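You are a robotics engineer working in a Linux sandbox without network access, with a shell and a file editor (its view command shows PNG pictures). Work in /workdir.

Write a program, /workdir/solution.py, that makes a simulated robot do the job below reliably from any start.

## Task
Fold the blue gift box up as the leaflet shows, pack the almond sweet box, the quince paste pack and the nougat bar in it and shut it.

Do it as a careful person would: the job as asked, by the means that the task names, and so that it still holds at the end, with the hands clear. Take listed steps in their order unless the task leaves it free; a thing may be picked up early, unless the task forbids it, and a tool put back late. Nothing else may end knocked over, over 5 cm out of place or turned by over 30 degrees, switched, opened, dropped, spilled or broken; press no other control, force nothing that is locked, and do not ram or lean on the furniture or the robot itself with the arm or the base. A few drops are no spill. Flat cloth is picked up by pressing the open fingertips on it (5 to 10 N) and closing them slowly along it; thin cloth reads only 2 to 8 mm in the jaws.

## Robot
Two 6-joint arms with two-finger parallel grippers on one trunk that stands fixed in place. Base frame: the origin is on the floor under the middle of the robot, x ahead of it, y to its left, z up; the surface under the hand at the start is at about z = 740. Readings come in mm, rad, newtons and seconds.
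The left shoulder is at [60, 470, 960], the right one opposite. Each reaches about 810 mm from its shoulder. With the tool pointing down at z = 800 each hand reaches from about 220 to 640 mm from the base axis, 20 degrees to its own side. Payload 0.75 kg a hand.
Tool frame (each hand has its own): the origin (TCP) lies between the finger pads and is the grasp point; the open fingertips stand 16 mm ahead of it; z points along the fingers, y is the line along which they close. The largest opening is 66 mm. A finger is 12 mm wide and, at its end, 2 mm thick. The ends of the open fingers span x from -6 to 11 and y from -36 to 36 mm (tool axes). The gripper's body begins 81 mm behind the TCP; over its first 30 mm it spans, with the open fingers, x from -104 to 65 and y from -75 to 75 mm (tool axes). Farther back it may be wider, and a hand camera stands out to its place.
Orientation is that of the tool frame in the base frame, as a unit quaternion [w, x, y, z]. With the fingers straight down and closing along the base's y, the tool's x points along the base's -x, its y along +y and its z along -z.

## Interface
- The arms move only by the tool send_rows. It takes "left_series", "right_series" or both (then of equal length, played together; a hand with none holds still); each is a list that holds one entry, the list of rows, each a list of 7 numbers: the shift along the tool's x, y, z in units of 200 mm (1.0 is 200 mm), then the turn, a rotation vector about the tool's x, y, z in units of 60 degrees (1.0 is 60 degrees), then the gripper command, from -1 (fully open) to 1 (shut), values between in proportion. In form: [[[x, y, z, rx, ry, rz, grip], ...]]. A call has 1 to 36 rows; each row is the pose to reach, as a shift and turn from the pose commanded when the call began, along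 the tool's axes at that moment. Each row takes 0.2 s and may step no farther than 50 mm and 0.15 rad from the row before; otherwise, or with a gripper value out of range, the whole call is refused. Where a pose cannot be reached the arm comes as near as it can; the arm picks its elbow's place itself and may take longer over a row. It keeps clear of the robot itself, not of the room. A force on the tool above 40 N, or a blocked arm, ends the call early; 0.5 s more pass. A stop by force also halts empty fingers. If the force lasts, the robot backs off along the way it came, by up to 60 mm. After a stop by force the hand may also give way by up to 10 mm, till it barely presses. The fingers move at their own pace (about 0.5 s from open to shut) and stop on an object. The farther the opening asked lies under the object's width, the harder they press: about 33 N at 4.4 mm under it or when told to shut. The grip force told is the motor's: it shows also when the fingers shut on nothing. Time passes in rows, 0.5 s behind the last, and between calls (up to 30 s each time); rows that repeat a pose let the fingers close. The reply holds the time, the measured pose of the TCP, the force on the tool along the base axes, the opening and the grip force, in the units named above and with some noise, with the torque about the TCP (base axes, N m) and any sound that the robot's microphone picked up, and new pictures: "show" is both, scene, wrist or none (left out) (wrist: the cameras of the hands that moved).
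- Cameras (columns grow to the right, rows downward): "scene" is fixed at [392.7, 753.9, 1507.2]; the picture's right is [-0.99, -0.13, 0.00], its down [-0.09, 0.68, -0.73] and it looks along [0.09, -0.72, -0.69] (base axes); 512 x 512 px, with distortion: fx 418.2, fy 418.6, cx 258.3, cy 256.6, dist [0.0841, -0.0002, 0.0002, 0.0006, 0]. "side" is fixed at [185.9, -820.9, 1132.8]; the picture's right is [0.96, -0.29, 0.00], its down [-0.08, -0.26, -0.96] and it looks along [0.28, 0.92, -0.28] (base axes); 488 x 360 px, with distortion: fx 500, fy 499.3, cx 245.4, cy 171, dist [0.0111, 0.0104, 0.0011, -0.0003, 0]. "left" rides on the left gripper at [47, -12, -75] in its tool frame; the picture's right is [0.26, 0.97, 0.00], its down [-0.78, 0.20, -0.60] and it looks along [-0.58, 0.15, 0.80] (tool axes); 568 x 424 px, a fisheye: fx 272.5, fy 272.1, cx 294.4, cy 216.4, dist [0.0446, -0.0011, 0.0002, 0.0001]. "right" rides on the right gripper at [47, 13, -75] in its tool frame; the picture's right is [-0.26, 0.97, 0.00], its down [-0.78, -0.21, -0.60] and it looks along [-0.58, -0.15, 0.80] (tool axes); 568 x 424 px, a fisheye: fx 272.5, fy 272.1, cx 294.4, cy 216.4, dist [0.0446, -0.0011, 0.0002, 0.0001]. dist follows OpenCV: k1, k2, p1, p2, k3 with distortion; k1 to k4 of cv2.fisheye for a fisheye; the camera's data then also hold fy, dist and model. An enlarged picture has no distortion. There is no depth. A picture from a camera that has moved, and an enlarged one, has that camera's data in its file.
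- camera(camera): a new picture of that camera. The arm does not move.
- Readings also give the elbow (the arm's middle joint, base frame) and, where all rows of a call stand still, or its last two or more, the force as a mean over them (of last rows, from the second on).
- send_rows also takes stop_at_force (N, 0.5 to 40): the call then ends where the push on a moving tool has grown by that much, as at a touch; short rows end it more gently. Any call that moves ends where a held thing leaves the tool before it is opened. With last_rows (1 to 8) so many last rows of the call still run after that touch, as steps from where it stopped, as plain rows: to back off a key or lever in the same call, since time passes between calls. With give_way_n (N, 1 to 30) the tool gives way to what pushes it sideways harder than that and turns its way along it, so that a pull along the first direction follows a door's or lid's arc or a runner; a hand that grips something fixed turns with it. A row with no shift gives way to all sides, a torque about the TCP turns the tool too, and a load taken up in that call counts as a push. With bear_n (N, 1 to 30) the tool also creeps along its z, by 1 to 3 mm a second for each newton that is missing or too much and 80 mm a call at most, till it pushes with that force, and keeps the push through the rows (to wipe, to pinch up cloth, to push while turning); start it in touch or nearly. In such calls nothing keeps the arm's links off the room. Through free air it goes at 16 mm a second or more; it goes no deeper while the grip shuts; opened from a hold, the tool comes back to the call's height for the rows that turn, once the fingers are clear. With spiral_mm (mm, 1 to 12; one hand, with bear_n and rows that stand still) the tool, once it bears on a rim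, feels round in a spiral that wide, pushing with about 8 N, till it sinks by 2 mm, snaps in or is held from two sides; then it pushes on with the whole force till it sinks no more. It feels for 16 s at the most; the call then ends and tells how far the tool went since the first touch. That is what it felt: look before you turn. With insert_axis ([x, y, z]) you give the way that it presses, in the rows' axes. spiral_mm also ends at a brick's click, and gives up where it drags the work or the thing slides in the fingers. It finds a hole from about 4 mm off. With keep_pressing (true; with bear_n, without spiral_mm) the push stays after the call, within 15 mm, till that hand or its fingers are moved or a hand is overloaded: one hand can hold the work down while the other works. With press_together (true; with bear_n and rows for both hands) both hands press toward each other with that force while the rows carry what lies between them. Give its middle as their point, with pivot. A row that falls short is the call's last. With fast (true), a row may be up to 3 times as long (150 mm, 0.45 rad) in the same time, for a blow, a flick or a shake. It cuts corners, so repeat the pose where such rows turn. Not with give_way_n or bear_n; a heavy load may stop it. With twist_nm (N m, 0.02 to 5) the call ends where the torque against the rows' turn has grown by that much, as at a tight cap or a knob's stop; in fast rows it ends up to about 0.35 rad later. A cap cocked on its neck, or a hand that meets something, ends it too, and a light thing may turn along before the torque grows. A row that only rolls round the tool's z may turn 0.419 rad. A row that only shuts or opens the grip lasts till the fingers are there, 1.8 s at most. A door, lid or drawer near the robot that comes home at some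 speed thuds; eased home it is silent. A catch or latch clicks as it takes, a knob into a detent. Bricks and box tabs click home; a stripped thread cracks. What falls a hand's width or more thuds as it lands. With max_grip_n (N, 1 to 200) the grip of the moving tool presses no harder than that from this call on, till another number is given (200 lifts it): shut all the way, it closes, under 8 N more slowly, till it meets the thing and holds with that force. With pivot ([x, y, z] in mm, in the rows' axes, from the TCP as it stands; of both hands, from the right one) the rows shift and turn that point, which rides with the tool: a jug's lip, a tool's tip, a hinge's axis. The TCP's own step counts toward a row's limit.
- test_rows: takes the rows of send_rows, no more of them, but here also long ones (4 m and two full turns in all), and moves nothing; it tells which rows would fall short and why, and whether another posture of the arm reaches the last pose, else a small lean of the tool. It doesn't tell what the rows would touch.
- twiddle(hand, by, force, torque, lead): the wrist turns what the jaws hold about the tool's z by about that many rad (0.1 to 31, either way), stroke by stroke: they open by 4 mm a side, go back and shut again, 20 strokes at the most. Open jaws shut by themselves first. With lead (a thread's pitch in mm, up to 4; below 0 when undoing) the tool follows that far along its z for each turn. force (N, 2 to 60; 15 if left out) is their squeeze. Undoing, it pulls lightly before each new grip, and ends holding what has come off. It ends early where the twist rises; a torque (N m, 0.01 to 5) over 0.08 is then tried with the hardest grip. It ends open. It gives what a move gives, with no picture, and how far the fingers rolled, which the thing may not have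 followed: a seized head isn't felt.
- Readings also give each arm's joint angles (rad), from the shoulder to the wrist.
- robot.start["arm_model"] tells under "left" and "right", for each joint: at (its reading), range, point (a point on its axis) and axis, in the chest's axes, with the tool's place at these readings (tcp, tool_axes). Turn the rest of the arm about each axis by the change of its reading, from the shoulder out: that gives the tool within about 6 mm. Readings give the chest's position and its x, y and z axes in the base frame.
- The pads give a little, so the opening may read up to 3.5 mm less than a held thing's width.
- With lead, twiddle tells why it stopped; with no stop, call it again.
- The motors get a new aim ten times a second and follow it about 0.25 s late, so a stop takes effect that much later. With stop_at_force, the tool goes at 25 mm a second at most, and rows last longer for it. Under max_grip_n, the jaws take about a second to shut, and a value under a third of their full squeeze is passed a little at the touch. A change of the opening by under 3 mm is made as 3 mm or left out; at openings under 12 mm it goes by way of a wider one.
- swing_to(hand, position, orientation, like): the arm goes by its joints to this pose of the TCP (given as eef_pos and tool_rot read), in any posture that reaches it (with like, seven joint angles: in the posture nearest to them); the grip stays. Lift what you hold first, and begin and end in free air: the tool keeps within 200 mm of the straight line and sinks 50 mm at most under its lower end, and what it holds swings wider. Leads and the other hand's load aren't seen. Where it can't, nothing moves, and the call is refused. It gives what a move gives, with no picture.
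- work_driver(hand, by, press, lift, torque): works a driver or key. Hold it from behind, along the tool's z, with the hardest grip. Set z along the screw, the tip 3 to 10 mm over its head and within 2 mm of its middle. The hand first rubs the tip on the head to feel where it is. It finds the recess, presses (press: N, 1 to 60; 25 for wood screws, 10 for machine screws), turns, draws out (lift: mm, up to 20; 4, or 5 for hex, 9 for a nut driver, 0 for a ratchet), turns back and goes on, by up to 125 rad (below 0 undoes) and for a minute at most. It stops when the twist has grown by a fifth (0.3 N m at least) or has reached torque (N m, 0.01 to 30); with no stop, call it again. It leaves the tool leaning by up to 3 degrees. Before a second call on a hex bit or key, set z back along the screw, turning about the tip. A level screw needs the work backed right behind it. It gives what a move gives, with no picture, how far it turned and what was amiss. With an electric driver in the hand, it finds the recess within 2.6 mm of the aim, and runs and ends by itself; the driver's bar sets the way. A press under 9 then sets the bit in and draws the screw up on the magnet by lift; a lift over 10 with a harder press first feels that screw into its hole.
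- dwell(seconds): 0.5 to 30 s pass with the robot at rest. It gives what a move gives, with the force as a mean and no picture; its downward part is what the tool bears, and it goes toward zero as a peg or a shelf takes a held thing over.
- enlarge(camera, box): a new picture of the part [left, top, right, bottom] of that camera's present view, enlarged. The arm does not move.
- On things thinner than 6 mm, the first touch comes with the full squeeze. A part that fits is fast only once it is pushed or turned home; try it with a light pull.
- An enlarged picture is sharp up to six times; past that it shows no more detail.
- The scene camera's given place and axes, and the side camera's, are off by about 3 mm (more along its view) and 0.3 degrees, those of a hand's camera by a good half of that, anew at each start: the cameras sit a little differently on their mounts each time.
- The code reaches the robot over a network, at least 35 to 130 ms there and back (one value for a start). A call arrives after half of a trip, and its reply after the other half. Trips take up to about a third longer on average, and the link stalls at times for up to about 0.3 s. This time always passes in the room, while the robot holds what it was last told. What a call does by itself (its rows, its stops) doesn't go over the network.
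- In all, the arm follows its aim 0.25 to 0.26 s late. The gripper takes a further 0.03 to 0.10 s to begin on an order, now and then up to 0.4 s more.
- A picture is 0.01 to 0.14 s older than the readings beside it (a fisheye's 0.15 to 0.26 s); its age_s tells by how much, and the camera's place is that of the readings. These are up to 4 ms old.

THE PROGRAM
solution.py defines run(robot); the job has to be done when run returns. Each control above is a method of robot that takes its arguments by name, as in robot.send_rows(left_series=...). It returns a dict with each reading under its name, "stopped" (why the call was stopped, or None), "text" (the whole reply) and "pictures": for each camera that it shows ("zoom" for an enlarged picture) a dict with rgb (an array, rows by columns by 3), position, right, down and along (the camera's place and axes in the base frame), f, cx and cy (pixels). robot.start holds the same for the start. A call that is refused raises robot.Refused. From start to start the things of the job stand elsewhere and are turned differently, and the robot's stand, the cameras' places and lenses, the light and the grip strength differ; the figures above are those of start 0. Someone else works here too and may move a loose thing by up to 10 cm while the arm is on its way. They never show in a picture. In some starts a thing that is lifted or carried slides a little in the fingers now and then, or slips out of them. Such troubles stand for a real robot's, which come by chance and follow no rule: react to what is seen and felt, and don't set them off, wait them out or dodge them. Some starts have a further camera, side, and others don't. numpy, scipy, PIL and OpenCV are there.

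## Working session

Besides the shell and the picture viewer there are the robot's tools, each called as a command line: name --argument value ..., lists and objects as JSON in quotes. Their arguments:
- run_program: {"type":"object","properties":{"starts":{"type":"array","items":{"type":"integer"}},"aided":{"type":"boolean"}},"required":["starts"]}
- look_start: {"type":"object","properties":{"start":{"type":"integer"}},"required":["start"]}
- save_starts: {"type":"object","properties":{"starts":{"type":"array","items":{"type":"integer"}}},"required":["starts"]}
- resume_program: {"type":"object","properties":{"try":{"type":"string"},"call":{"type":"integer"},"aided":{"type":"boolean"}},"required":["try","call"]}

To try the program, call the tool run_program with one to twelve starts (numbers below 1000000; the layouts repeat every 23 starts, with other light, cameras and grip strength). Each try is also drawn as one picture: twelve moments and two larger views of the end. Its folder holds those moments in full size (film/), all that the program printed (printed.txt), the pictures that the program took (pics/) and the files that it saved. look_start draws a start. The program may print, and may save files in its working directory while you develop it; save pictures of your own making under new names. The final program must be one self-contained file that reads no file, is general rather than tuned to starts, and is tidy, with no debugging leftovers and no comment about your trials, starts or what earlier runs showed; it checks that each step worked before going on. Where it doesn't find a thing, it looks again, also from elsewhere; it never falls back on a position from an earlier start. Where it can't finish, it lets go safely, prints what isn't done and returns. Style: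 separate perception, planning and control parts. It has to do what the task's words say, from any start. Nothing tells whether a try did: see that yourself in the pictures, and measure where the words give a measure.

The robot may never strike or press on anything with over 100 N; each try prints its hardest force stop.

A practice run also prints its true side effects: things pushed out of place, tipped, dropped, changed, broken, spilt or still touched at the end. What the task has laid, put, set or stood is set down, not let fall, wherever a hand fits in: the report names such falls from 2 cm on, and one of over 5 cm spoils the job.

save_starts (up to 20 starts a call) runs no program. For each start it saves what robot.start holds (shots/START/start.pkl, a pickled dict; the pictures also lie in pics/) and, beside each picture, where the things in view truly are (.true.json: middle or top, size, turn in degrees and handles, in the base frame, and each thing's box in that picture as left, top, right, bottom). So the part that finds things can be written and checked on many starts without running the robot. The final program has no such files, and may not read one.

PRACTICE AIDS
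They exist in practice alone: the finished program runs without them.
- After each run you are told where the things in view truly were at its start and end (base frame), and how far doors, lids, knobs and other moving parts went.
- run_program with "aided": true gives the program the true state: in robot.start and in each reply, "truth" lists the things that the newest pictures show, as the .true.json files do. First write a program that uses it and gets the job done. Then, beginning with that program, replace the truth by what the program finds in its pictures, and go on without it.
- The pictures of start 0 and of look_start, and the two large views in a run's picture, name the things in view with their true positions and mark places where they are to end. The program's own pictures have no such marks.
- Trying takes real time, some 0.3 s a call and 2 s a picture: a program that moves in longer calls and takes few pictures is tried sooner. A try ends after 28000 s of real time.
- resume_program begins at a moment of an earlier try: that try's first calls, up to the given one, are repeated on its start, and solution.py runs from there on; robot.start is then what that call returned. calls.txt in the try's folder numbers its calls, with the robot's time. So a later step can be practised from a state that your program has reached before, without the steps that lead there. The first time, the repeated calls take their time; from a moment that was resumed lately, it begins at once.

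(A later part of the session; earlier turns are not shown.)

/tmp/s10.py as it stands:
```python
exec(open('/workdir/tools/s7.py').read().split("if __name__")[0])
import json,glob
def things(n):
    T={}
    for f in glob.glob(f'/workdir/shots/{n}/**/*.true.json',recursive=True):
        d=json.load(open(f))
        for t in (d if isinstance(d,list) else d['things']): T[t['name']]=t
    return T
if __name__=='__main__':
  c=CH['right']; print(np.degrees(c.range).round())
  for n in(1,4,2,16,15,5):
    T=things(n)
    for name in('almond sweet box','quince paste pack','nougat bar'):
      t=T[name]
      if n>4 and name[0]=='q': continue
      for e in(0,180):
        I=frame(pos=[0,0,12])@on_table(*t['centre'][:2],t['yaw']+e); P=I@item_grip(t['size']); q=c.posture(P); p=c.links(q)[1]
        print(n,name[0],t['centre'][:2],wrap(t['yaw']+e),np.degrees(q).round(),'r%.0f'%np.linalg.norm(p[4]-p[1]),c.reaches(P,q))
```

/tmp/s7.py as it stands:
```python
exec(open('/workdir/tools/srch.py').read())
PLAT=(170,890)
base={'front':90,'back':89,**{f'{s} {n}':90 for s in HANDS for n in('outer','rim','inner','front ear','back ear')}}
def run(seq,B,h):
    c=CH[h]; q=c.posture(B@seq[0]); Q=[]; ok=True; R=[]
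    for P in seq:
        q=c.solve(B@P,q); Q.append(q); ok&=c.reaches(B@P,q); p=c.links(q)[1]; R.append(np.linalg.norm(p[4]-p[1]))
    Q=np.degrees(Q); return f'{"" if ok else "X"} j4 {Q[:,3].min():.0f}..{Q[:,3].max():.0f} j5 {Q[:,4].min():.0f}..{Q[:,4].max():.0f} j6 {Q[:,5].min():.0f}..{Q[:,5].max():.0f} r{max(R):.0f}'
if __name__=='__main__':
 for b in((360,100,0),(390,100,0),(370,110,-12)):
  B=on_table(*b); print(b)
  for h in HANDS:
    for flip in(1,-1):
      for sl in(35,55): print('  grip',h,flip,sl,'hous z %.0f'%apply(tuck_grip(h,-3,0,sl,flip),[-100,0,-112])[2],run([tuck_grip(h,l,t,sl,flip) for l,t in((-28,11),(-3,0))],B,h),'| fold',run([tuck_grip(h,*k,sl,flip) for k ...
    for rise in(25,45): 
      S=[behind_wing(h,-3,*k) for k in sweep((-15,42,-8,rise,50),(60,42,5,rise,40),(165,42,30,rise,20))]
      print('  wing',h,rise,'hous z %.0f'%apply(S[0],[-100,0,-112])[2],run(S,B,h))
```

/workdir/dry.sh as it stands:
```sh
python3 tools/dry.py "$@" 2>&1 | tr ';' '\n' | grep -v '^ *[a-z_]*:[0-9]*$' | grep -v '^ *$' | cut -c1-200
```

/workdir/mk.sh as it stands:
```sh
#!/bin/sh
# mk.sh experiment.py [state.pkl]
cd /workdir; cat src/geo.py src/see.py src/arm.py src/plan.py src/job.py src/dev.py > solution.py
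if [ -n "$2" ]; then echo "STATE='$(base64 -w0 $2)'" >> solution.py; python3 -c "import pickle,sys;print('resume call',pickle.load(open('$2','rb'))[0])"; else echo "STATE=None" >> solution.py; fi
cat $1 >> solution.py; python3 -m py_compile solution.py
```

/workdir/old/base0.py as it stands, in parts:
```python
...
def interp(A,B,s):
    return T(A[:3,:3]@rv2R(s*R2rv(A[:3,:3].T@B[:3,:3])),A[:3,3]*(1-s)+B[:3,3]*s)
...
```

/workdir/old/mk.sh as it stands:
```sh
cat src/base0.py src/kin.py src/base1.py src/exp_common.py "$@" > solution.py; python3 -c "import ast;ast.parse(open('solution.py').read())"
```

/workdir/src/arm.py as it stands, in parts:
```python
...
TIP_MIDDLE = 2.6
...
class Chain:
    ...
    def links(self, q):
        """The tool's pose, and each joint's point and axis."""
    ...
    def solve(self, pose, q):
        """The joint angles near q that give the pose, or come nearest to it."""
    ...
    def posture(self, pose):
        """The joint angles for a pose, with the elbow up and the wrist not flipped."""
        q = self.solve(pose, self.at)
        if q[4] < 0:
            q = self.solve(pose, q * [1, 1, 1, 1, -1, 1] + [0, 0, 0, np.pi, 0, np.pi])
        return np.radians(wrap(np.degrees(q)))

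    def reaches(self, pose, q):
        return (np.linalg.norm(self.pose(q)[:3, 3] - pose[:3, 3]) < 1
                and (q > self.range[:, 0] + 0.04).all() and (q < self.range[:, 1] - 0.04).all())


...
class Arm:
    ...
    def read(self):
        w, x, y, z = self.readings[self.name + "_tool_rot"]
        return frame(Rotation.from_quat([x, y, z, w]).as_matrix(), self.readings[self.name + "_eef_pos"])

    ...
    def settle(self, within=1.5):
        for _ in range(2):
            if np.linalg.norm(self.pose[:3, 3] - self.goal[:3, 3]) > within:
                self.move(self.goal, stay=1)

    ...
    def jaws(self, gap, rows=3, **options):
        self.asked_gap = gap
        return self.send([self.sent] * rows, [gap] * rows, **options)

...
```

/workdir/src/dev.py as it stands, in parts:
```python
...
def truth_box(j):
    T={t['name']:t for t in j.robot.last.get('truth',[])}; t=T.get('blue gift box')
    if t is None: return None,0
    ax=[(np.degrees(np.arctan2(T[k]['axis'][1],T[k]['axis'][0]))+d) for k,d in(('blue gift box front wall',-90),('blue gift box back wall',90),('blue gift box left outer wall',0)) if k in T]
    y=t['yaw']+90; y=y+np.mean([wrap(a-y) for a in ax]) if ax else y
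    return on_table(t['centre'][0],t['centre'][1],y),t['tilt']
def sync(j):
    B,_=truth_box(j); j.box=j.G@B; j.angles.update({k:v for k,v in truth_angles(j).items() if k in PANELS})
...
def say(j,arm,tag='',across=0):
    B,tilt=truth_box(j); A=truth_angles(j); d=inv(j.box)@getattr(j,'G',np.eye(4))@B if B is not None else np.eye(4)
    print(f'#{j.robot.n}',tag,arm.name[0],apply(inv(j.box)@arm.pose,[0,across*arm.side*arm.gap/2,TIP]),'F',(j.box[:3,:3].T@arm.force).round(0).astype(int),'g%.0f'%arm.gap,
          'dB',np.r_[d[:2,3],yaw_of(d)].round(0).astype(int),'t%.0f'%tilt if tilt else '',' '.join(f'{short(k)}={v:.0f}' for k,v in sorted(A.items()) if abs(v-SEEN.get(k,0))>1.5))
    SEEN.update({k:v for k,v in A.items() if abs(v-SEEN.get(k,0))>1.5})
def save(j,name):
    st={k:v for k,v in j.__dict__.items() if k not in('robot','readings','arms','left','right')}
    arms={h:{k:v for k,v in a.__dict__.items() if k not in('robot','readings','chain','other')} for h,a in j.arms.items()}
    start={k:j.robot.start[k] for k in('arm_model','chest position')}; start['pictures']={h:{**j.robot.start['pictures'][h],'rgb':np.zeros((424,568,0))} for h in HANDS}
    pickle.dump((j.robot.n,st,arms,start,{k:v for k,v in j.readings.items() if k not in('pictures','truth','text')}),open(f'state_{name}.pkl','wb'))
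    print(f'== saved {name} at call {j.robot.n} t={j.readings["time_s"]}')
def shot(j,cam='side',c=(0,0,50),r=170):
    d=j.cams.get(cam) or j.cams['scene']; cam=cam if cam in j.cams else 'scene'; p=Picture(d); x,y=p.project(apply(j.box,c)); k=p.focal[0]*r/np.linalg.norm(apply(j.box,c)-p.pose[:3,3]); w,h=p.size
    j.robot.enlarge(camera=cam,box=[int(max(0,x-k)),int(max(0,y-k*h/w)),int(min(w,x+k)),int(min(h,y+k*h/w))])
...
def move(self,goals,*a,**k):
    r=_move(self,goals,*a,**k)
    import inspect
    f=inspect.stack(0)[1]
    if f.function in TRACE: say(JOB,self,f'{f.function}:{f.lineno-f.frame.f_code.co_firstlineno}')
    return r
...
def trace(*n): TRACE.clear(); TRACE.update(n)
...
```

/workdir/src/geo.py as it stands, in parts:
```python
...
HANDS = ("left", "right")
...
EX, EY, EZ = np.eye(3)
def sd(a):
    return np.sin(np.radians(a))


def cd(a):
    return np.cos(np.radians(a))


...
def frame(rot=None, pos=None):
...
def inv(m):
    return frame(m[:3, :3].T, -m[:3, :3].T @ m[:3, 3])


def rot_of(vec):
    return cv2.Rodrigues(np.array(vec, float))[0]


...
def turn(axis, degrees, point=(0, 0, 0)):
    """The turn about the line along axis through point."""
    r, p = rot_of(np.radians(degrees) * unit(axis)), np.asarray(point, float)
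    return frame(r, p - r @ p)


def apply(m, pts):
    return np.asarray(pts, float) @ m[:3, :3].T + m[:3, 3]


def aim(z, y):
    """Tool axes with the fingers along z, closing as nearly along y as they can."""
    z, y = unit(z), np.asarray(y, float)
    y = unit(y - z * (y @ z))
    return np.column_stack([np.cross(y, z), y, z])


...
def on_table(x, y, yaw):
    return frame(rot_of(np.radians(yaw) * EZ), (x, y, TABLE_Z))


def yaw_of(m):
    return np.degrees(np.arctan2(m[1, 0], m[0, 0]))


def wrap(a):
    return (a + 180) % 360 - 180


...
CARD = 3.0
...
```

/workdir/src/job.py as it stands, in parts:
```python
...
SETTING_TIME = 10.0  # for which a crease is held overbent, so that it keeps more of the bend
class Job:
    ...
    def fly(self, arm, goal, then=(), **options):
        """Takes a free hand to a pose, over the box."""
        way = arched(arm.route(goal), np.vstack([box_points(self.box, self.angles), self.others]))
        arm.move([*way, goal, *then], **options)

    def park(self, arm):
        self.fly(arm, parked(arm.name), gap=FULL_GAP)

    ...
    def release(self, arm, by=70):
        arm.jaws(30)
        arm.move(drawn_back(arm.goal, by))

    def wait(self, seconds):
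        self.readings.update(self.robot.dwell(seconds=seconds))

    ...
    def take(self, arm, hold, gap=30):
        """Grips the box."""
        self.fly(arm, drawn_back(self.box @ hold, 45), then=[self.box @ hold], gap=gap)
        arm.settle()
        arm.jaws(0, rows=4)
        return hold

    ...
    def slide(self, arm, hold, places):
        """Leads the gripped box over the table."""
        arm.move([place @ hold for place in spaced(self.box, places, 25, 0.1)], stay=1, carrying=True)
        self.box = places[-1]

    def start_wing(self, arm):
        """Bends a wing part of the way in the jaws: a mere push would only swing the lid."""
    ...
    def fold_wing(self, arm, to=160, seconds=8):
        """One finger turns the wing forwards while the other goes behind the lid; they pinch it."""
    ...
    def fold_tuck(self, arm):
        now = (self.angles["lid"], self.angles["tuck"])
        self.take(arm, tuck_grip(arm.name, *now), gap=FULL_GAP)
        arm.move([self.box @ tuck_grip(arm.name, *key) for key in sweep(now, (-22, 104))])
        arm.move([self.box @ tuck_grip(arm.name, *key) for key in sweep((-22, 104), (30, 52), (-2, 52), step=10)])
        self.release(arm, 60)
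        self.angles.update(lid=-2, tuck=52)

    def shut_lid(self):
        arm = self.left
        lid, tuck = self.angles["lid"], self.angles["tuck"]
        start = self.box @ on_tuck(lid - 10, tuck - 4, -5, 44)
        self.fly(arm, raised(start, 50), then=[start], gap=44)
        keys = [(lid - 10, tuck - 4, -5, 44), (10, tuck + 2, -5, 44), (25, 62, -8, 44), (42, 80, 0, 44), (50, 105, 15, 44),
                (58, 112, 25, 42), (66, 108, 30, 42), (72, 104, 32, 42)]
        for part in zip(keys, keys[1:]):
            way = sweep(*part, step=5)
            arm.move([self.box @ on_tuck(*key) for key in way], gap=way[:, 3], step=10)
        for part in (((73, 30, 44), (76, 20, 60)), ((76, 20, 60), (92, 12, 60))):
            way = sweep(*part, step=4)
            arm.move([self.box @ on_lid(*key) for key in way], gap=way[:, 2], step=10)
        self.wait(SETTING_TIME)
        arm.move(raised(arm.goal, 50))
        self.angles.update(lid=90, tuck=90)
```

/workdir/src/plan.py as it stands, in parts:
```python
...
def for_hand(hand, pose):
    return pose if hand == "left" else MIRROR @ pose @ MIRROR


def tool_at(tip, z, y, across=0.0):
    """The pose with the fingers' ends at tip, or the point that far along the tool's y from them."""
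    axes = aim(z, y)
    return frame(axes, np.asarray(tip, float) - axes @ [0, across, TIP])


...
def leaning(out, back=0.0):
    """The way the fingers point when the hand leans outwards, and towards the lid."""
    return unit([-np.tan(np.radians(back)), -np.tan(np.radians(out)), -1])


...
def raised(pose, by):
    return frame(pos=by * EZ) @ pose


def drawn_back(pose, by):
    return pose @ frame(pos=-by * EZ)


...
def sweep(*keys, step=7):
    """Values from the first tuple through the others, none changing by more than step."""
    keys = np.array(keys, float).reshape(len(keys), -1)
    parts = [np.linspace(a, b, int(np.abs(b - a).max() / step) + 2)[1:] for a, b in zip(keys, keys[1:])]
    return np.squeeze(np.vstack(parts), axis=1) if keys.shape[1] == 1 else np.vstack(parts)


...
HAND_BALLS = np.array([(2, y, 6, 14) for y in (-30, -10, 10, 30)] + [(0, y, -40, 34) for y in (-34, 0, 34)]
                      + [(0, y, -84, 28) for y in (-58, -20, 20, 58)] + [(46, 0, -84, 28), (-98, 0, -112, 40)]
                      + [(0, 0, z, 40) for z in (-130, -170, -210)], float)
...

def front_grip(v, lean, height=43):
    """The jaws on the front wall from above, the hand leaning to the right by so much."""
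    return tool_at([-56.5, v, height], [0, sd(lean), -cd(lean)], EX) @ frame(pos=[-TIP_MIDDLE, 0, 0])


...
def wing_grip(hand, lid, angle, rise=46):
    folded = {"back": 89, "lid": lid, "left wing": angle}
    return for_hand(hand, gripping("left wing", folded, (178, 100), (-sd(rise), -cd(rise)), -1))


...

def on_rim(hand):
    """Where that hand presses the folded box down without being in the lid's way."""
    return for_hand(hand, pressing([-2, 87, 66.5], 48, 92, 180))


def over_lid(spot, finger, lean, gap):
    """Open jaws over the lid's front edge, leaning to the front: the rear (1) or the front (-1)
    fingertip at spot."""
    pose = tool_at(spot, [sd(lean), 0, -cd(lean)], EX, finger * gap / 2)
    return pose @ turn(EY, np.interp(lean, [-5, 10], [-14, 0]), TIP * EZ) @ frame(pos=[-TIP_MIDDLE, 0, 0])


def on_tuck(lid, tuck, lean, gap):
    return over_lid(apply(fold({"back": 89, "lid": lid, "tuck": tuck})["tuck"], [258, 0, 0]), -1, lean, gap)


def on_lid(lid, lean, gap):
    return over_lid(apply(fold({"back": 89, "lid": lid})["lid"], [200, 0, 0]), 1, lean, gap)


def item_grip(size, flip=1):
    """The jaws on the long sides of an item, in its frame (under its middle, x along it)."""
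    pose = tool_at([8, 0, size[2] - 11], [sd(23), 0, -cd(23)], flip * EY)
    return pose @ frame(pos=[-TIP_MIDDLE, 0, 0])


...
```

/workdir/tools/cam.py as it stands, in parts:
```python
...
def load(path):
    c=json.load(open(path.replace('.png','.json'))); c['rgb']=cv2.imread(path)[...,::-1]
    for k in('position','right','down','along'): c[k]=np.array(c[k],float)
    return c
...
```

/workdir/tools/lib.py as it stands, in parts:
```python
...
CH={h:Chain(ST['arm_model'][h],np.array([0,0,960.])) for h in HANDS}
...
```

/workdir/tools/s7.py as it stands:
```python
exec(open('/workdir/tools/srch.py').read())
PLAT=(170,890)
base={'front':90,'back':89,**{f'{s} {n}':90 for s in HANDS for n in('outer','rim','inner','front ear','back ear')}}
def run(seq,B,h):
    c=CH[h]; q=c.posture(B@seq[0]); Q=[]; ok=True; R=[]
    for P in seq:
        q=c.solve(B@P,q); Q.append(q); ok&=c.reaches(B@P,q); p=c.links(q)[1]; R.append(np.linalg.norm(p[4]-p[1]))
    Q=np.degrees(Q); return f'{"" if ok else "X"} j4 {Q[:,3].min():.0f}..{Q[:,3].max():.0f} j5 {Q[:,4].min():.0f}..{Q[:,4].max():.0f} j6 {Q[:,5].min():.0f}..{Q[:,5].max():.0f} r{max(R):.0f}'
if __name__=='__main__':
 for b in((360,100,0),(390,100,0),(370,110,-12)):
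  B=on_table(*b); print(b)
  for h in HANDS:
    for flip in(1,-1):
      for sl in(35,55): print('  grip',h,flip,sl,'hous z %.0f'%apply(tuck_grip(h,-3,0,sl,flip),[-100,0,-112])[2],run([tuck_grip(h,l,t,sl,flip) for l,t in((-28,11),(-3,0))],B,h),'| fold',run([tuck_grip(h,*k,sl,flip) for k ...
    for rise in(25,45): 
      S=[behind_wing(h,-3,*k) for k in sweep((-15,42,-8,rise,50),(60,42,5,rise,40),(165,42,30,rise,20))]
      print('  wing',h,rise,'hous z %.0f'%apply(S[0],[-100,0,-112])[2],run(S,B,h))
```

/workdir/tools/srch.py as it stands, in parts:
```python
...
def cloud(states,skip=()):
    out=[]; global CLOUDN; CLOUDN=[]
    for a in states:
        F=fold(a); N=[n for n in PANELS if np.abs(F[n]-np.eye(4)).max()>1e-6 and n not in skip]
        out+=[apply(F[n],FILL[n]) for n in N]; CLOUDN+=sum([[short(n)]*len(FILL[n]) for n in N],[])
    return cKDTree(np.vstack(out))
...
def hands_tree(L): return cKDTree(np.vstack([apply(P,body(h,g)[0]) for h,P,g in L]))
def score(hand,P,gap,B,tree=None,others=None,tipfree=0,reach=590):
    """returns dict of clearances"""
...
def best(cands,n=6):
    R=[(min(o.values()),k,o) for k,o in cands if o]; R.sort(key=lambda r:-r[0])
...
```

```bash
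cd /workdir; python3 - <<'E'
s=open('src/plan.py').read()
a=s.index("def item_grip")
s=s[:a]+'''def item_grip(size):
    """The jaws on the long sides of an item, in its frame (under its middle, x along it)."""
    return tool_at([8, 0, size[2] - 11], [sd(24), 0, -cd(24)], EY) @ frame(pos=[-TIP_MIDDLE, 0, 0])


def ease(chain, pose):
    """How far an arm at this pose is from its limits, from a straight wrist and from its stand (degrees)."""
    q = chain.posture(pose)
    if not chain.reaches(pose, q):
        return -90
    limits = np.degrees(np.minimum(q - chain.range[:, 0], chain.range[:, 1] - q))
    stand = (apply(pose, HAND_BALLS[:, :3])[:, 0] - HAND_BALLS[:, 3]).min() - 170
    return min(*limits, np.degrees(q[4]) - 14, stand / 2)


def picking(chain, place, size):
    """The hand's pose for an item: from one end or the other, tilted sideways as little as will do."""
    def merit(option):
        return min(ease(chain, option[1]), ease(chain, raised(option[1], 60)), 7) - abs(option[0]) / 4

    return max(((tilt, place @ turn(EZ, end) @ turn(EX, tilt, [0, 0, size[2] - 10]) @ item_grip(size))
                for end in (0, 180) for tilt in (0, 5, -5, 10, -10, 15, -15, 22, -22)), key=merit)[1]


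def in_box(size, v):
    """Where an item is released. Near a side wall it is tilted, so that the fingers clear the wall."""
    tilt = np.sign(v) * np.interp(abs(v) + size[1] / 2, [50, 66], [0, 16])
    return frame(pos=[2, v, CARD + 1.5]) @ turn(EX, tilt, [0, -np.sign(v) * size[1] / 2, 0])
'''
a=s.index("def on_rim"); b=s.index("def over_lid")
s=s[:a]+s[b:]
s=s.replace('''def front_grip(v, lean, height=43):
    """The jaws on the front wall from above, the hand leaning to the right by so much."""
    return tool_at([-56.5, v, height], [0, sd(lean), -cd(lean)], EX) @ frame(pos=[-TIP_MIDDLE, 0, 0])''','''def front_grip(hand, flip=-1):
    """The jaws on the front wall from above, the hand leaning to its own side."""
    return for_hand(hand, tool_at([-56.5, 25, 43], leaning(33), -flip * EX) @ frame(pos=[-TIP_MIDDLE, 0, 0]))''')
open('src/plan.py','w').write(s)
E
cat > /tmp/s11.py <<'E'
exec(open('/tmp/s10.py').read().split("if __name__")[0])
c=CH['right']; out=[]
for n in range(23):
    T=things(n)
    for name in('almond sweet box','quince paste pack','nougat bar'):
      t=T[name]; I=frame(pos=[0,0,12])@on_table(*t['centre'][:2],t['yaw']); P=picking(c,I,t['size']); out.append((round(min(ease(c,P),ease(c,raised(P,60)))),n,name[0],round(np.degrees(np.arcsin(P[2,1])))))
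print(sorted(out)[:10]); print([o for o in out if o[3]])
old=tool_at([-56.5, -25, 43], [0, sd(33), -cd(33)], EX) @ frame(pos=[-TIP_MIDDLE, 0, 0])
print(np.abs(old-front_grip('right')).max(),np.abs(old-front_grip('right',1)).max())
for h in HANDS:
  for f in(1,-1):
    for b in((386,148,-13),(360,130,20),(340,118,45),(340,104,0)): print(h,f,b,run([front_grip(h,f)],on_table(*b),h))
E
python3 /tmp/s11.py; grep -n "front_grip" x/e2[5-9].py x/e30.py | cut -c1-220
```

```text
x/e28.py:9:    j.take(R,front_grip(-25,33)); print(np.degrees(R.q)); R.move(R.goal,push=-12*EZ); say(j,R,'held'); sync(j)Traceback (most recent call last):
  File "/tmp/s11.py", line 1, in <module>
    exec(open('/tmp/s10.py').read().split("if __name__")[0])
    ~~~~^^^^^^^^^^^^^^^^^^^^^^^^^^^^^^^^^^^^^^^^^^^^^^^^^^^^
  File "<string>", line 1
    exec(open('/workdir/tools/s7.py').read().split("
                                                   ^
SyntaxError: unterminated string literal (detected at line 1)
```

```bash
cd /workdir; cat > tools/h.py <<'E'
exec(open('/workdir/tools/srch.py').read())
import json,glob
PLAT=(170,890)
base={'front':90,'back':89,**{f'{s} {n}':90 for s in HANDS for n in('outer','rim','inner','front ear','back ear')}}
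def run(seq,B,h):
    c=CH[h]; q=c.posture(B@seq[0]); Q=[]; ok=True; R=[]
    for P in seq:
        q=c.solve(B@P,q); Q.append(q); ok&=c.reaches(B@P,q); p=c.links(q)[1]; R.append(np.linalg.norm(p[4]-p[1]))
    Q=np.degrees(Q); return f'{"" if ok else "X"} j4 {Q[:,3].min():.0f}..{Q[:,3].max():.0f} j5 {Q[:,4].min():.0f}..{Q[:,4].max():.0f} j6 {Q[:,5].min():.0f}..{Q[:,5].max():.0f} r{max(R):.0f}'
def things(n):
    T={}
    for f in glob.glob(f'/workdir/shots/{n}/**/*.true.json',recursive=True):
        d=json.load(open(f))
        for t in (d if isinstance(d,list) else d['things']): T[t['name']]=t
    return T
E
sed -i "1s#.*#exec(open('/workdir/tools/h.py').read())#" /tmp/s11.py; python3 /tmp/s11.py
```

```text
[(7, 2, 'n', 10), (7, 7, 'n', 0), (8, 4, 'n', -5), (8, 15, 'a', 0), (8, 16, 'q', 0), (9, 7, 'q', 0), (9, 12, 'a', 0), (9, 14, 'a', 0), (9, 22, 'q', 0), (10, 1, 'n', 10)]
[(10, 1, 'n', 10), (7, 2, 'n', 10), (8, 4, 'n', -5), (10, 16, 'n', 5)]
4.361086953316196 7.105427357601002e-15
left 1 (386, 148, -13)  j4 56..56 j5 39..39 j6 60..60 r347
left 1 (360, 130, 20)  j4 101..101 j5 12..12 j6 61..61 r298
left 1 (340, 118, 45)  j4 -90..-90 j5 11..11 j6 -73..-73 r321
left 1 (340, 104, 0)  j4 76..76 j5 24..24 j6 65..65 r314
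left -1 (386, 148, -13)  j4 56..56 j5 39..39 j6 -119..-119 r348
left -1 (360, 130, 20)  j4 96..96 j5 11..11 j6 -114..-114 r302
left -1 (340, 118, 45)  j4 -84..-84 j5 10..10 j6 101..101 r325
left -1 (340, 104, 0)  j4 74..74 j5 23..23 j6 -112..-112 r318
right 1 (386, 148, -13)  j4 13..13 j5 32..32 j6 158..158 r545
right 1 (360, 130, 20)  j4 37..37 j5 47..47 j6 104..104 r534
right 1 (340, 118, 45)  j4 36..36 j5 68..68 j6 84..84 r562
right 1 (340, 104, 0)  j4 34..34 j5 27..27 j6 126..126 r484
right -1 (386, 148, -13)  j4 13..13 j5 34..34 j6 -21..-21 r549
right -1 (360, 130, 20)  j4 36..36 j5 48..48 j6 -75..-75 r537
right -1 (340, 118, 45)  j4 36..36 j5 68..68 j6 -96..-96 r563
right -1 (340, 104, 0)  j4 32..32 j5 28..28 j6 -53..-53 r488
```

```bash
cd /workdir; python3 - <<'E'
s=open('src/plan.py').read()
s=s.replace('''def front_grip(hand, flip=-1):''','''def front_grip(hand):''').replace("leaning(33), -flip * EX)",'leaning(33 if hand == "right" else 22), -EX)')
s=s.replace('["lid"], [200, 0, 0]), 1, lean, gap)','["lid"], [202, 0, 0]), 1, lean, gap)')
open('src/plan.py','w').write(s)
s=open('src/job.py').read()
a=s.index("    def shut_lid")
s=s[:a]+'''    def shut_lid(self):
        """Pinches the corner between lid and tuck, leads the tuck in, and presses the lid down."""
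        arm = self.left
        lid, tuck = self.angles["lid"], self.angles["tuck"]
        start = (lid - 4, tuck - 18, -15, 50)
        self.fly(arm, raised(self.box @ on_tuck(*start), 50), then=[self.box @ on_tuck(*start)], gap=50)
        for pose, keys in ((on_tuck, (start, (lid + 4, 70, -15, 50))), (on_tuck, ((lid + 4, 70, -15, 50), (15, 110, -20, 44))),
                           (on_tuck, ((15, 110, -20, 44), (15, 110, -20, 33))),
                           (on_lid, ((15, -20, 33), (45, 10, 33))), (on_lid, ((45, 10, 33), (58, 23, 33))),
                           (on_lid, ((58, 23, 33), (69, 32, 33))),
                           (on_lid, ((69, 32, 33), (71, 22, 60))), (on_lid, ((71, 22, 60), (93, 12, 60)))):
            way = sweep(*keys, step=5)
            arm.move([self.box @ pose(*key) for key in way], gap=way[:, -1], step=10)
        self.wait(SETTING_TIME)
        arm.move(raised(arm.goal, 50))
        self.angles.update(lid=90, tuck=90)

    def pack(self, place, size, v):
        arm = self.right
        grip = picking(arm.chain, place, size)
        self.fly(arm, raised(grip, 50), then=[grip], gap=size[1] + 18)
        arm.settle()
        arm.jaws(0, rows=7, max_grip_n=6.5)
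        arm.move(raised(grip, 60), carrying=True)
        goal = self.box @ in_box(size, v) @ item_grip(size)
        self.fly(arm, raised(goal, 100), then=[raised(goal, 72)], carrying=True)
        arm.settle(1)
        arm.move(raised(goal, 20), step=15, carrying=True)
        arm.settle(1)
        arm.move(goal, step=7, stay=1)
        arm.jaws(size[1] + 5, max_grip_n=200)
        arm.move([drawn_back(goal, 25), raised(drawn_back(goal, 25), 70)], step=15)
'''
open('src/job.py','w').write(s)
s=open('src/dev.py').read()
s=s.replace("SEEN={}","""ITEMS={}
def true_item(j,name):
    for t in j.robot.last.get('truth',[]):
        if t['name'].startswith(name): ITEMS[name]=t
    t=ITEMS.get(name) or {'almond':dict(centre=[588,-241,761],size=[80,45,18],yaw=-126),'quince':dict(centre=[520,-186,761],size=[70,40,18],yaw=-135),'nougat':dict(centre=[457,-137,762],size=[95,30,20],yaw=-125)}[name]
    return j.G@frame(pos=[0,0,t['centre'][2]-t['size'][2]/2-740])@on_table(*t['centre'][:2],t['yaw']),t['size']
def items(j):
    B=truth_box(j)[0]
    if B is not None: print('   items',[(t['name'][0],*apply(inv(B),t['centre']).round().tolist(),round(wrap(2*(t['yaw']-yaw_of(B)))/2),t['tilt']) for t in j.robot.last.get('truth',[]) if t['name'][:6] in('almond','quince','nougat')])
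SEEN={}""")
open('src/dev.py','w').write(s)
E
cat > x/e33.py <<'E'
def experiment(j):
    L,R=j.left,j.right
    h=j.take(R,front_grip('right')); j.slide(R,h,[on_table(340,118,45)]); j.release(R); sync(j)
    for n,v in(('almond',-44),('quince',46.5),('nougat',2.5)):
        trace('pack' if n=='nougat' else ''); j.pack(*true_item(j,n),v); say(j,R,n); items(j)
    trace(); j.park(R); shot(j,'scene'); sync(j); items(j); save(j,'packed')
    h=j.take(R,front_grip('right')); j.slide(R,h,[on_table(340,104,0)]); R.move(R.goal,push=-8*EZ); sync(j)
    j.start_wing(L); j.fold_wing(L,167,10); say(j,L,'wing'); j.park(L); j.release(R); j.park(R); sync(j)
    j.take(L,front_grip('left')); L.move(L.goal,push=-8*EZ); sync(j)
    j.start_wing(R); say(j,R,'start'); j.fold_tuck(R); say(j,R,'tuck'); sync(j); j.fold_wing(R,165,10); say(j,R,'wing'); j.park(R); j.release(L); sync(j); save(j,'wings')
    trace('shut_lid'); j.shut_lid(); trace(); j.wait(10); say(j,L,'end'); j.park(L); j.wait(30); say(j,L,'end')
E
sh mk.sh x/e33.py runs/053_start0/state_tray.pkl; BOARD=-60 sh dry.sh
```

```text
resume call 271
   DRY ['fly:3', 'pack:3'] right f+/board 0 | right f-/board 0
   DRY ['settle:3', 'pack:4'] right f+/board 1 | right f-/board 2
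   DRY ['settle:3', 'pack:4'] right f+/board 0 | right f-/board 0
   DRY ['jaws:2', 'pack:5'] right f+/board 0 | right f-/board 0
   DRY ['pack:6', 'experiment:4'] right f+/board 0 | right f-/board 0
almond
    DRY ['fly:3', 'pack:3'] right f+/board 0 | right f-/board 0
   DRY ['settle:3', 'pack:4'] right f+/board 0 | right f-/board 0
   DRY ['settle:3', 'pack:4'] right f+/board 0 | right f-/board 0
   DRY ['jaws:2', 'pack:5'] right f+/board 0 | right f-/board 0
   DRY ['pack:6', 'experiment:4'] right f+/board 0 | right f-/board 0
   DRY ['settle:3', 'pack:11'] right rail/front 9
quince
    DRY ['fly:3', 'pack:3'] right f+/board 0 | right f-/board 0
   DRY ['settle:3', 'pack:4'] right f+/board 0 | right f-/board 0
   DRY ['settle:3', 'pack:4'] right f+/board 0 | right f-/board 0
   DRY ['jaws:2', 'pack:5'] right f+/board 0 | right f-/board 0
   DRY ['pack:6', 'experiment:4'] right f+/board 1 | right f-/board 1
 nougat
 == saved packed at call 322 t=84.40000000000045
held
 wing
    DRY ['fly:3', 'take:2'] left rail/LW 7
   DRY ['settle:3', 'take:3'] left rail/LW 9
   DRY ['settle:3', 'take:3'] left rail/LW 7
   DRY ['jaws:2', 'take:4'] left rail/LW 7
   DRY ['experiment:8'] left rail/LW 8
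start
    DRY ['fold_tuck:3', 'experiment:9'] right UNREACH q[ 60  40 100 170  30 -70] 0 | right UNREACH q[ 60  40 100 180  30 -80] 0 | right UNREACH q[ 60  40 100 180  40 -80] 0 | right UNREACH q[ 60  40 1
   DRY ['fold_tuck:4', 'experiment:9'] right UNREACH q[ 60  40 100 180  40 -90] 0 | right UNREACH q[ 60  30 110 190  50 -90] 0 | right UNREACH q[ 70  30 110 190  50 -90] 0 | right UNREACH q[  70   40 
tuck
 held
 wing
    DRY ['jaws:2', 'release:1'] left rail/LW 3
   DRY ['release:2', 'experiment:9'] left rail/LW 4
== saved wings at call 383 t=218.89999999999682
    DRY ['shut_lid:12', 'experiment:10'] left rail/tuck 2
 end
 end
time 245.89999999999563
```

```bash
cd /workdir; python3 - <<'E'
s=open('src/plan.py').read()
s=s.replace('''def front_grip(hand):''','''def front_grip(hand, v=0):''').replace('''[-56.5, 25, 43], leaning(33 if hand == "right" else 22), -EX)''','[-56.5, v, 43], leaning(33), EX)')
open('src/plan.py','w').write(s)
s=open('src/job.py').read()
s=s.replace("sweep((-22, 104), (30, 52), (-2, 52), step=10)","sweep((-22, 104), (-22, 52), step=10)").replace("self.angles.update(lid=-2, tuck=52)","self.angles.update(lid=-22, tuck=52)")
s=s.replace("(start, (lid + 4, 70, -15, 50))), (on_tuck, ((lid + 4, 70, -15, 50), (15, 110, -20, 44)))","(start, (lid + 10, 75, -15, 50))), (on_tuck, ((lid + 10, 75, -15, 50), (15, 110, -20, 44)))")
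open('src/job.py','w').write(s)
E
cat > x/e33.py <<'E'
def experiment(j):
    L,R=j.left,j.right
    h=j.take(R,front_grip('right',25)); j.slide(R,h,[on_table(340,118,45)]); j.release(R); sync(j)
    for n,v in(('almond',-44),('quince',46.5),('nougat',2.5)):
        trace('pack' if n=='nougat' else ''); j.pack(*true_item(j,n),v); say(j,R,n); items(j)
    trace(); j.park(R); shot(j,'scene'); sync(j); items(j); save(j,'packed')
    h=j.take(R,front_grip('right')); j.slide(R,h,[on_table(340,104,0)]); j.release(R); j.park(R); sync(j)
    j.take(L,front_grip('left')); L.move(L.goal,push=-8*EZ); sync(j)
    j.start_wing(R); j.fold_wing(R,165,10); say(j,R,'wing'); j.release(L); j.park(L); sync(j)
    j.take(R,front_grip('right')); R.move(R.goal,push=-8*EZ); sync(j)
    j.start_wing(L); say(j,L,'start'); j.fold_tuck(L); say(j,L,'tuck'); sync(j); j.fold_wing(L,167,10); say(j,L,'wing'); j.release(R); j.park(R); sync(j); save(j,'wings')
    trace('shut_lid'); j.shut_lid(); trace(); j.wait(10); say(j,L,'end'); j.park(L); j.wait(30); say(j,L,'end')
E
sh mk.sh x/e33.py runs/053_start0/state_tray.pkl; BOARD=-60 sh dry.sh | grep -v 'f./board'
```

```text
resume call 271
almond
   DRY ['settle:3', 'pack:11'] right rail/front 9
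quince
 nougat
 == saved packed at call 322 t=82.60000000000043
   DRY ['start_wing:4', 'experiment:8'] right rail/other hous 3 | right cam/other hous 5 | right wrist/other hous 7
   DRY ['start_wing:6', 'experiment:8'] right rail/other hous 14 | right cam/other hous 8 | right wrist/other hous 23
held
 wing
    DRY ['settle:3', 'take:3'] right rail/RW 3
   DRY ['experiment:9'] right rail/RW 4
   DRY ['start_wing:4', 'experiment:10'] left rail/other hous 6 | left cam/other hous 5 | left wrist/other hous 11
   DRY ['start_wing:6', 'experiment:10'] left rail/other hous 13 | left cam/other hous 10 | left wrist/other hous 18
start
    DRY ['fold_tuck:4', 'experiment:10'] left rail/LW 8
tuck
 held
 wing
    DRY ['jaws:2', 'release:1'] right rail/RW 4
== saved wings at call 388 t=231.7999999999963
    DRY ['shut_lid:12', 'experiment:11'] left rail/tuck 5
    DRY ['shut_lid:12', 'experiment:11'] left rail/tuck 5
    DRY ['shut_lid:12', 'experiment:11'] left rail/tuck 1
 end
 end
time 255.09999999999528
```

```bash
cd /workdir; sed -i 's/def front_grip(hand, v=0):/def front_grip(hand, v=-8):/; s/leaning(33), EX)/leaning(33), -EX)/' src/plan.py; sed -i 's/h=j.take(R,front_grip(.right.)); j.slide/h=j.take(R,front_grip("right",25)); j.slide/' x/e33.py; sh mk.sh x/e33.py runs/053_start0/state_tray.pkl; BOARD=-60 sh dry.sh | grep -v 'f./board'
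```

```text
resume call 271
almond
   DRY ['settle:3', 'pack:11'] right rail/front 9
quince
 nougat
 == saved packed at call 322 t=84.40000000000045
held
 wing
    DRY ['fly:3', 'take:2'] right rail/RW 9
   DRY ['settle:3', 'take:3'] right rail/RW 9
   DRY ['experiment:9'] right rail/RW 6
start
    DRY ['fold_tuck:4', 'experiment:10'] left rail/LW 8
tuck
 held
 wing
    DRY ['jaws:2', 'release:1'] right rail/RW 6
== saved wings at call 388 t=233.5999999999962
    DRY ['shut_lid:12', 'experiment:11'] left rail/tuck 5
    DRY ['shut_lid:12', 'experiment:11'] left rail/tuck 5
    DRY ['shut_lid:12', 'experiment:11'] left rail/tuck 1
 end
 end
time 256.8999999999952
```

resume_program --try "053_start0" --call 271 --aided true

```text
start 0: the program ran to its end; ended at 1052 s after 120 calls; force stops 0; side effects: none; picture: runs/059_start0/film.png
truly, at the start (base frame, mm): blue gift box middle [377.0, 130.0, 741.0], turned -90.0 degrees; almond sweet box middle [588.0, -241.0, 761.0], turned -126.0 degrees; blue gift box inside top [381.0, 130.0, 743.0], turned -90.0 degrees; quince paste pack middle [520.0, -186.0, 761.0], turned -135.0 degrees; nougat bar middle [457.0, -137.0, 762.0], turned -125.0 degrees; blue gift box front wall middle [289.0, 129.0, 741.0], turned to 0.0 degrees (shut 90.0, open 0.0); blue gift box left front ear middle [289.0, 239.0, 741.0], turned to -0.0 degrees (shut 90.0, open 0.0); blue gift box left outer wall middle [376.0, 250.0, 741.0], turned to -0.0 degrees (shut 90.0, open 0.0); blue gift box right front ear middle [291.0, 19.0, 741.0], turned to -0.0 degrees (shut 90.0, open 0.0); blue gift box back wall middle [465.0, 131.0, 741.0], turned to -0.0 degrees (shut 90.0, open 0.0); blue gift box right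 outer wall middle [378.0, 10.0, 741.0], turned to -0.0 degrees (shut 90.0, open 0.0); blue gift box left wall top middle [375.0, 285.0, 741.0], turned to 0.0 degrees (shut 90.0, open 0.0); blue gift box left back ear middle [462.0, 241.0, 741.0], turned to 0.0 degrees (shut 90.0, open 0.0); blue gift box right wall top middle [378.0, -25.0, 741.0], turned to 0.0 degrees (shut 90.0, open 0.0); blue gift box right back ear middle [464.0, 21.0, 741.0], turned to 0.0 degrees (shut 90.0, open 0.0); blue gift box left inner wall middle [375.0, 319.0, 741.0], turned to 0.0 degrees (shut 90.0, open 0.0)
truly, at the end (base frame, mm): blue gift box middle [370.0, 95.0, 741.0], turned -91.0 degrees; almond sweet box middle [373.0, 46.0, 752.0], turned 179.0 degrees; blue gift box inside top [374.0, 94.0, 743.0], turned -91.0 degrees; quince paste pack middle [375.0, 143.0, 752.0], turned 178.0 degrees; nougat bar middle [375.0, 99.0, 753.0], turned 179.0 degrees; blue gift box left lid wing middle [369.0, 167.0, 819.0], turned to 100.1 degrees (shut 90.0, open 0.0); blue gift box left wall top middle [372.0, 180.0, 804.0], turned to 93.0 degrees (shut 90.0, open 0.0); blue gift box left front ear middle [341.0, 180.0, 771.0], turned to 89.5 degrees (shut 90.0, open 0.0); blue gift box tuck flap middle [309.0, 96.0, 868.0], turned to 38.4 degrees (shut 90.0, open 0.0); blue gift box left outer wall middle [372.0, 183.0, 773.0], turned to 89.6 degrees (shut 90.0, open 0.0); blue gift box left inner wall middle [372.0, 176.0, 773.0], turned to 86.3 degrees (shut 90.0, open 0.0); blue gift box left back ear middle [403.0, 179.0, 771.0], turned to 89.5 degrees (shut 90.0, open 0.0); blue gift box lid middle [381.0, 94.0, 837.0], turned to 52.9 degrees (shut 90.0, open 0.0); blue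 gift box front wall middle [314.0, 96.0, 773.0], turned to 90.4 degrees (shut 90.0, open 0.0); blue gift box back wall middle [426.0, 93.0, 773.0], turned to 91.1 degrees (shut 90.0, open 0.0); sweets board middle [524.0, -189.0, 746.0], turned -129.0 degrees
truly, parts that move: blue gift box front wall turns from 90 (shut) to 0 (open) degrees: 0 at the start, 0 to 90.4 on the way, 90.4 at the end; blue gift box left front ear turns from 90 (shut) to 0 (open) degrees: -0 at the start, -0 to 89.5 on the way, 89.5 at the end; blue gift box left outer wall turns from 90 (shut) to 0 (open) degrees: -0 at the start, -0 to 89.6 on the way, 89.6 at the end; blue gift box right front ear turns from 90 (shut) to 0 (open) degrees: -0 at the start, -0 to -0 on the way, -0 at the end; blue gift box back wall turns from 90 (shut) to 0 (open) degrees: -0 at the start, -0 to 91.1 on the way, 91.1 at the end; blue gift box right outer wall turns from 90 (shut) to 0 (open) degrees: -0 at the start, -0 to 89.6 on the way, 89.6 at the end; blue gift box left wall top turns from 90 (shut) to 0 (open) degrees: 0 at the start, 0 to 94.9 on the way, 93 at the end; blue gift box left back ear turns from 90 (shut) to 0 (open) degrees: 0 at the start, 0 to 89.5 on the way, 89.5 at the end
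#291 almond r [  1.5 -32.3 115.5] F [ 0 -1 -3] g50 dB [0 0 0]  back=89 front=90 LI=85 LO=90 LR=95 lid=-29 RI=86 RO=90 RR=93 tuck=11
   items [('a', 3.0, -41.0, 12.0, 1, 0), ('q', -88.0, -342.0, 21.0, 0, 0), ('n', -97.0, -264.0, 22.0, 10, 0)]
#303 quince r [  2.   36.6 111.6] F [ 0  0 -4] g44 dB [0 0 0]  LBE=90 LFE=90
   items [('a', 3.0, -41.0, 12.0, 1, 0), ('q', 4.0, 46.0, 12.0, 1, 0), ('n', -97.0, -264.0, 22.0, 10, 0)]
#306 pack:6 r [ -86.  -258.1   79.7] F [-1  0 -3] g30 dB [0 0 0]  
#310 pack:10 r [13.1  0.8 32.3] F [ 0 -1  2] g30 dB [0 0 0]  
#313 pack:12 r [14.1  2.2 14.6] F [-10  -5   2] g30 dB [0 0 0]  
#315 pack:14 r [  1.3   3.5 109.4] F [ 1  0 -4] g35 dB [0 0 0]  
#315 nougat r [  1.3   3.5 109.4] F [ 1  0 -4] g35 dB [0 0 0]  
   items [('a', 4.0, -47.0, 12.0, 0, 0), ('q', 3.0, 51.0, 12.0, 0, 0), ('n', 5.0, 4.0, 13.0, 1, 0)]
   items [('a', 4.0, -47.0, 12.0, 0, 0), ('q', 3.0, 51.0, 12.0, 0, 0), ('n', 5.0, 4.0, 13.0, 1, 0)]
== saved packed at call 317 t=787.6
#343 held r [ 79.6 -36.6 130.3] F [-1 -4  2] g16 dB [-1  2  1]  lid=-25 RW=164
#345 wing r [  80.4 -147.4  153.8] F [ 5  4 -3] g64 dB [-1  2  1]  RW=95
#359 start l [ 53.3 114.1 173.8] F [ 4 -2  0] g30 dB [1 0 0]  LW=52
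#367 tuck l [ 77.2  96.5 204.8] F [ 5 -2 -2] g30 dB [14 -5  1]  tuck=44
#372 held l [ 78.5  33.6 132.7] F [ 1  1 -1] g13 dB [ 0 -1 -1]  LR=93 LW=168 lid=-20
#374 wing l [ 81.  146.9 154.8] F [ 0  0 -4] g64 dB [ 0 -1 -1]  LW=100
== saved wings at call 377 t=975.5
#379 shut_lid:12 l [ 76.   -0.5 185.8] F [ 7 -5  3] g50 dB [0 0 0]  lid=-5 RW=93 tuck=54
#380 shut_lid:12 l [ 24.2  -4.7 156.9] F [ 3 -3  6] g45 dB [ 4 -3  2]  lid=20 tuck=86
#381 shut_lid:12 l [ 21.5  -5.8 152.1] F [ 5 -6  3] g33 dB [18 -4  1]  lid=27
#382 shut_lid:12 l [-13.8  -1.2 118.5] F [-1  0  4] g33 dB [24 -1 -1]  lid=56 tuck=62
#383 shut_lid:12 l [-23.9   0.1 102.5] F [ 1 -4  0] g32 dB [25  0 -1]  lid=66 tuck=58
#384 shut_lid:12 l [-30.6  -0.3  86.2] F [ 1 -1  4] g32 dB [25  0 -1]  lid=73
#385 shut_lid:12 l [-42.4  -1.9  84.7] F [ 1 -2 -2] g60 dB [25  0 -2]  tuck=47
#386 shut_lid:12 l [-47.3  -8.9  75.9] F [-7 13 27] g60 dB [26 -7 -2]  lid=79
#388 shut_lid:14 l [-56.9   0.2  92.9] F [ 0  1 -2] g60 dB [22 -3 -3]  lid=71 tuck=38
#389 end l [-57.2  -1.7  95.6] F [ 0 -1 -3] g60 dB [22 -3 -3]  lid=70
#391 end l [-34.8 303.7 281.7] F [1 0 0] g66 dB [23 -1 -3]  back=91 lid=53
```

```bash
cd /workdir
python3 - <<'E'
s=open('src/plan.py').read()
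s=s.replace("[258, 0, 0]","[266, 0, 0]").replace("[202, 0, 0]","[194, 0, 0]")
s=s.replace('''def item_grip''','''def behind_box(clear):
    """The right hand's shut fingers behind the middle of the back wall."""
    pose = tool_at([58 + clear, 0, 42], leaning(-46, 24), [0, 1, 0])
    return pose @ frame(pos=[-TIP_MIDDLE - 6, 0, 0])


def item_grip''')
open('src/plan.py','w').write(s)
E
cat > /tmp/s12.py <<'E'
exec(open('/workdir/tools/h.py').read())
ang={**base,'lid':20,'tuck':100,'left wing':95,'right wing':95}; tree=cloud([ang,{**ang,'lid':45}])
oth=hands_tree([('left',on_tuck(20,112,-14,50),50),('left',on_lid(45,10,44),44)])
for b in((340,104,0),(340,110,-15),(340,112,-25)):
  B=on_table(*b); print(b); C=[]
  for out in(35,42,50):
    for back in(20,28,36,44):
      for roll in range(-180,180,20):
        z=leaning(-out,back); ax=aim(z,EY)@rot_of(np.radians(roll)*EZ); P=frame(ax,np.array([61,0,40])-ax@[2.6,0,16])
        C.append(((out,back,roll),score('right',P,0,B,tree,oth,tipfree=30,reach=595)))
  best(C,4)
E
python3 /tmp/s12.py
```

```text
(340, 104, 0)
1 (42, 20, 100) {'table': 42, 'plat': 113, 'box:rail': 0, 'other': 13, 'jl': 5, 'j5': 100}
0 (42, 20, -180) {'table': 52, 'plat': 113, 'box:hous': 0, 'other': 9, 'jl': 5, 'j5': 100}
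0 (50, 20, -180) {'table': 37, 'plat': 116, 'box:f+': 0, 'other': 14, 'jl': 13, 'j5': 83}
-1 (50, 20, 140) {'table': 32, 'plat': 119, 'box:f+': 0, 'other': 3, 'jl': 13, 'j5': 83}
(340, 110, -15)
6 (50, 44, 100) {'table': 21, 'plat': 122, 'box:f+': 8, 'other': 20, 'jl': 6, 'j5': 101}
6 (50, 44, -180) {'table': 42, 'plat': 122, 'box:f+': 6, 'other': 19, 'jl': 6, 'j5': 101}
6 (50, 44, 80) {'table': 13, 'plat': 122, 'box:rail': 5, 'other': 35, 'jl': 5, 'j5': 101}
5 (50, 44, 120) {'table': 23, 'plat': 122, 'box:f+': 5, 'other': 20, 'jl': 6, 'j5': 101}
(340, 112, -25)
11 (42, 44, 100) {'table': 29, 'plat': 130, 'box:f+': 11, 'other': 13, 'jl': 15, 'j5': 93}
9 (42, 44, 60) {'table': 11, 'plat': 136, 'box:f-': 9, 'other': 36, 'jl': 14, 'j5': 93}
9 (42, 44, 80) {'table': 29, 'plat': 137, 'box:rail': 9, 'other': 25, 'jl': 14, 'j5': 93}
8 (50, 44, 100) {'table': 21, 'plat': 115, 'box:f+': 8, 'other': 20, 'jl': 22, 'j5': 76}
```

```bash
cd /workdir; cat > /tmp/s12.py <<'E'
exec(open('/workdir/tools/h.py').read())
ang={**base,'lid':20,'tuck':100,'left wing':95,'right wing':95}; tree=cloud([ang,{**ang,'lid':45}])
S=frame(pos=[0,-12,0])
for fl in(0,):
 oth=hands_tree([('left',S@on_tuck(20,112,-10,54),54),('left',S@on_lid(45,10,44),44)])
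 for b in((335,106,-12),(335,112,-22)):
  B=on_table(*b); print(b,run([front_grip('right')],B,'right'),run([front_grip('left')],B,'left'),run([wing_grip('right',l,w) for l,w in sweep((-25,0),(-18,15),(-16,96))],B,'right')); C=[]
  for out in(42,50,56):
    for back in(28,36,44):
      for roll in range(60,200,10):
        z=leaning(-out,back); ax=aim(z,EY)@rot_of(np.radians(roll)*EZ); P=frame(ax,np.array([62,-22,40])-ax@[2.6,0,16])
        o=score('right',P,0,B,tree,oth,tipfree=50,reach=595)
        if o: o['table']-=10; o['jl']+=8
        C.append(((out,back,roll),o))
  best(C,4)
E
python3 /tmp/s12.py
```

```text
(335, 106, -12)  j4 13..13 j5 26..26 j6 160..160 r517  j4 64..64 j5 31..31 j6 67..67 r344  j4 -27..61 j5 23..83 j6 -64..88 r580
18 (50, 44, 180) {'table': 32, 'plat': 136, 'box:f+': 17, 'other': 29, 'jl': 20, 'j5': 105}
17 (56, 44, 190) {'table': 24, 'plat': 144, 'box:f+': 17, 'other': 24, 'jl': 26, 'j5': 94}
16 (50, 44, 170) {'table': 25, 'plat': 137, 'box:f+': 15, 'other': 40, 'jl': 20, 'j5': 105}
15 (56, 44, 180) {'table': 22, 'plat': 139, 'box:f+': 14, 'other': 40, 'jl': 26, 'j5': 94}
(335, 112, -22) X j4 -2..-2 j5 28..28 j6 -176..-176 r531  j4 57..57 j5 38..38 j6 62..62 r353  j4 -28..68 j5 16..92 j6 -63..96 r592
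20 (42, 44, 80) {'table': 19, 'plat': 146, 'box:rail': 19, 'other': 34, 'jl': 28, 'j5': 96}
19 (42, 44, 170) {'table': 36, 'plat': 128, 'box:f+': 19, 'other': 34, 'jl': 28, 'j5': 96}
19 (42, 44, 100) {'table': 19, 'plat': 126, 'box:rail': 19, 'other': 19, 'jl': 28, 'j5': 96}
19 (42, 44, 90) {'table': 20, 'plat': 137, 'box:rail': 18, 'other': 25, 'jl': 28, 'j5': 96}
```

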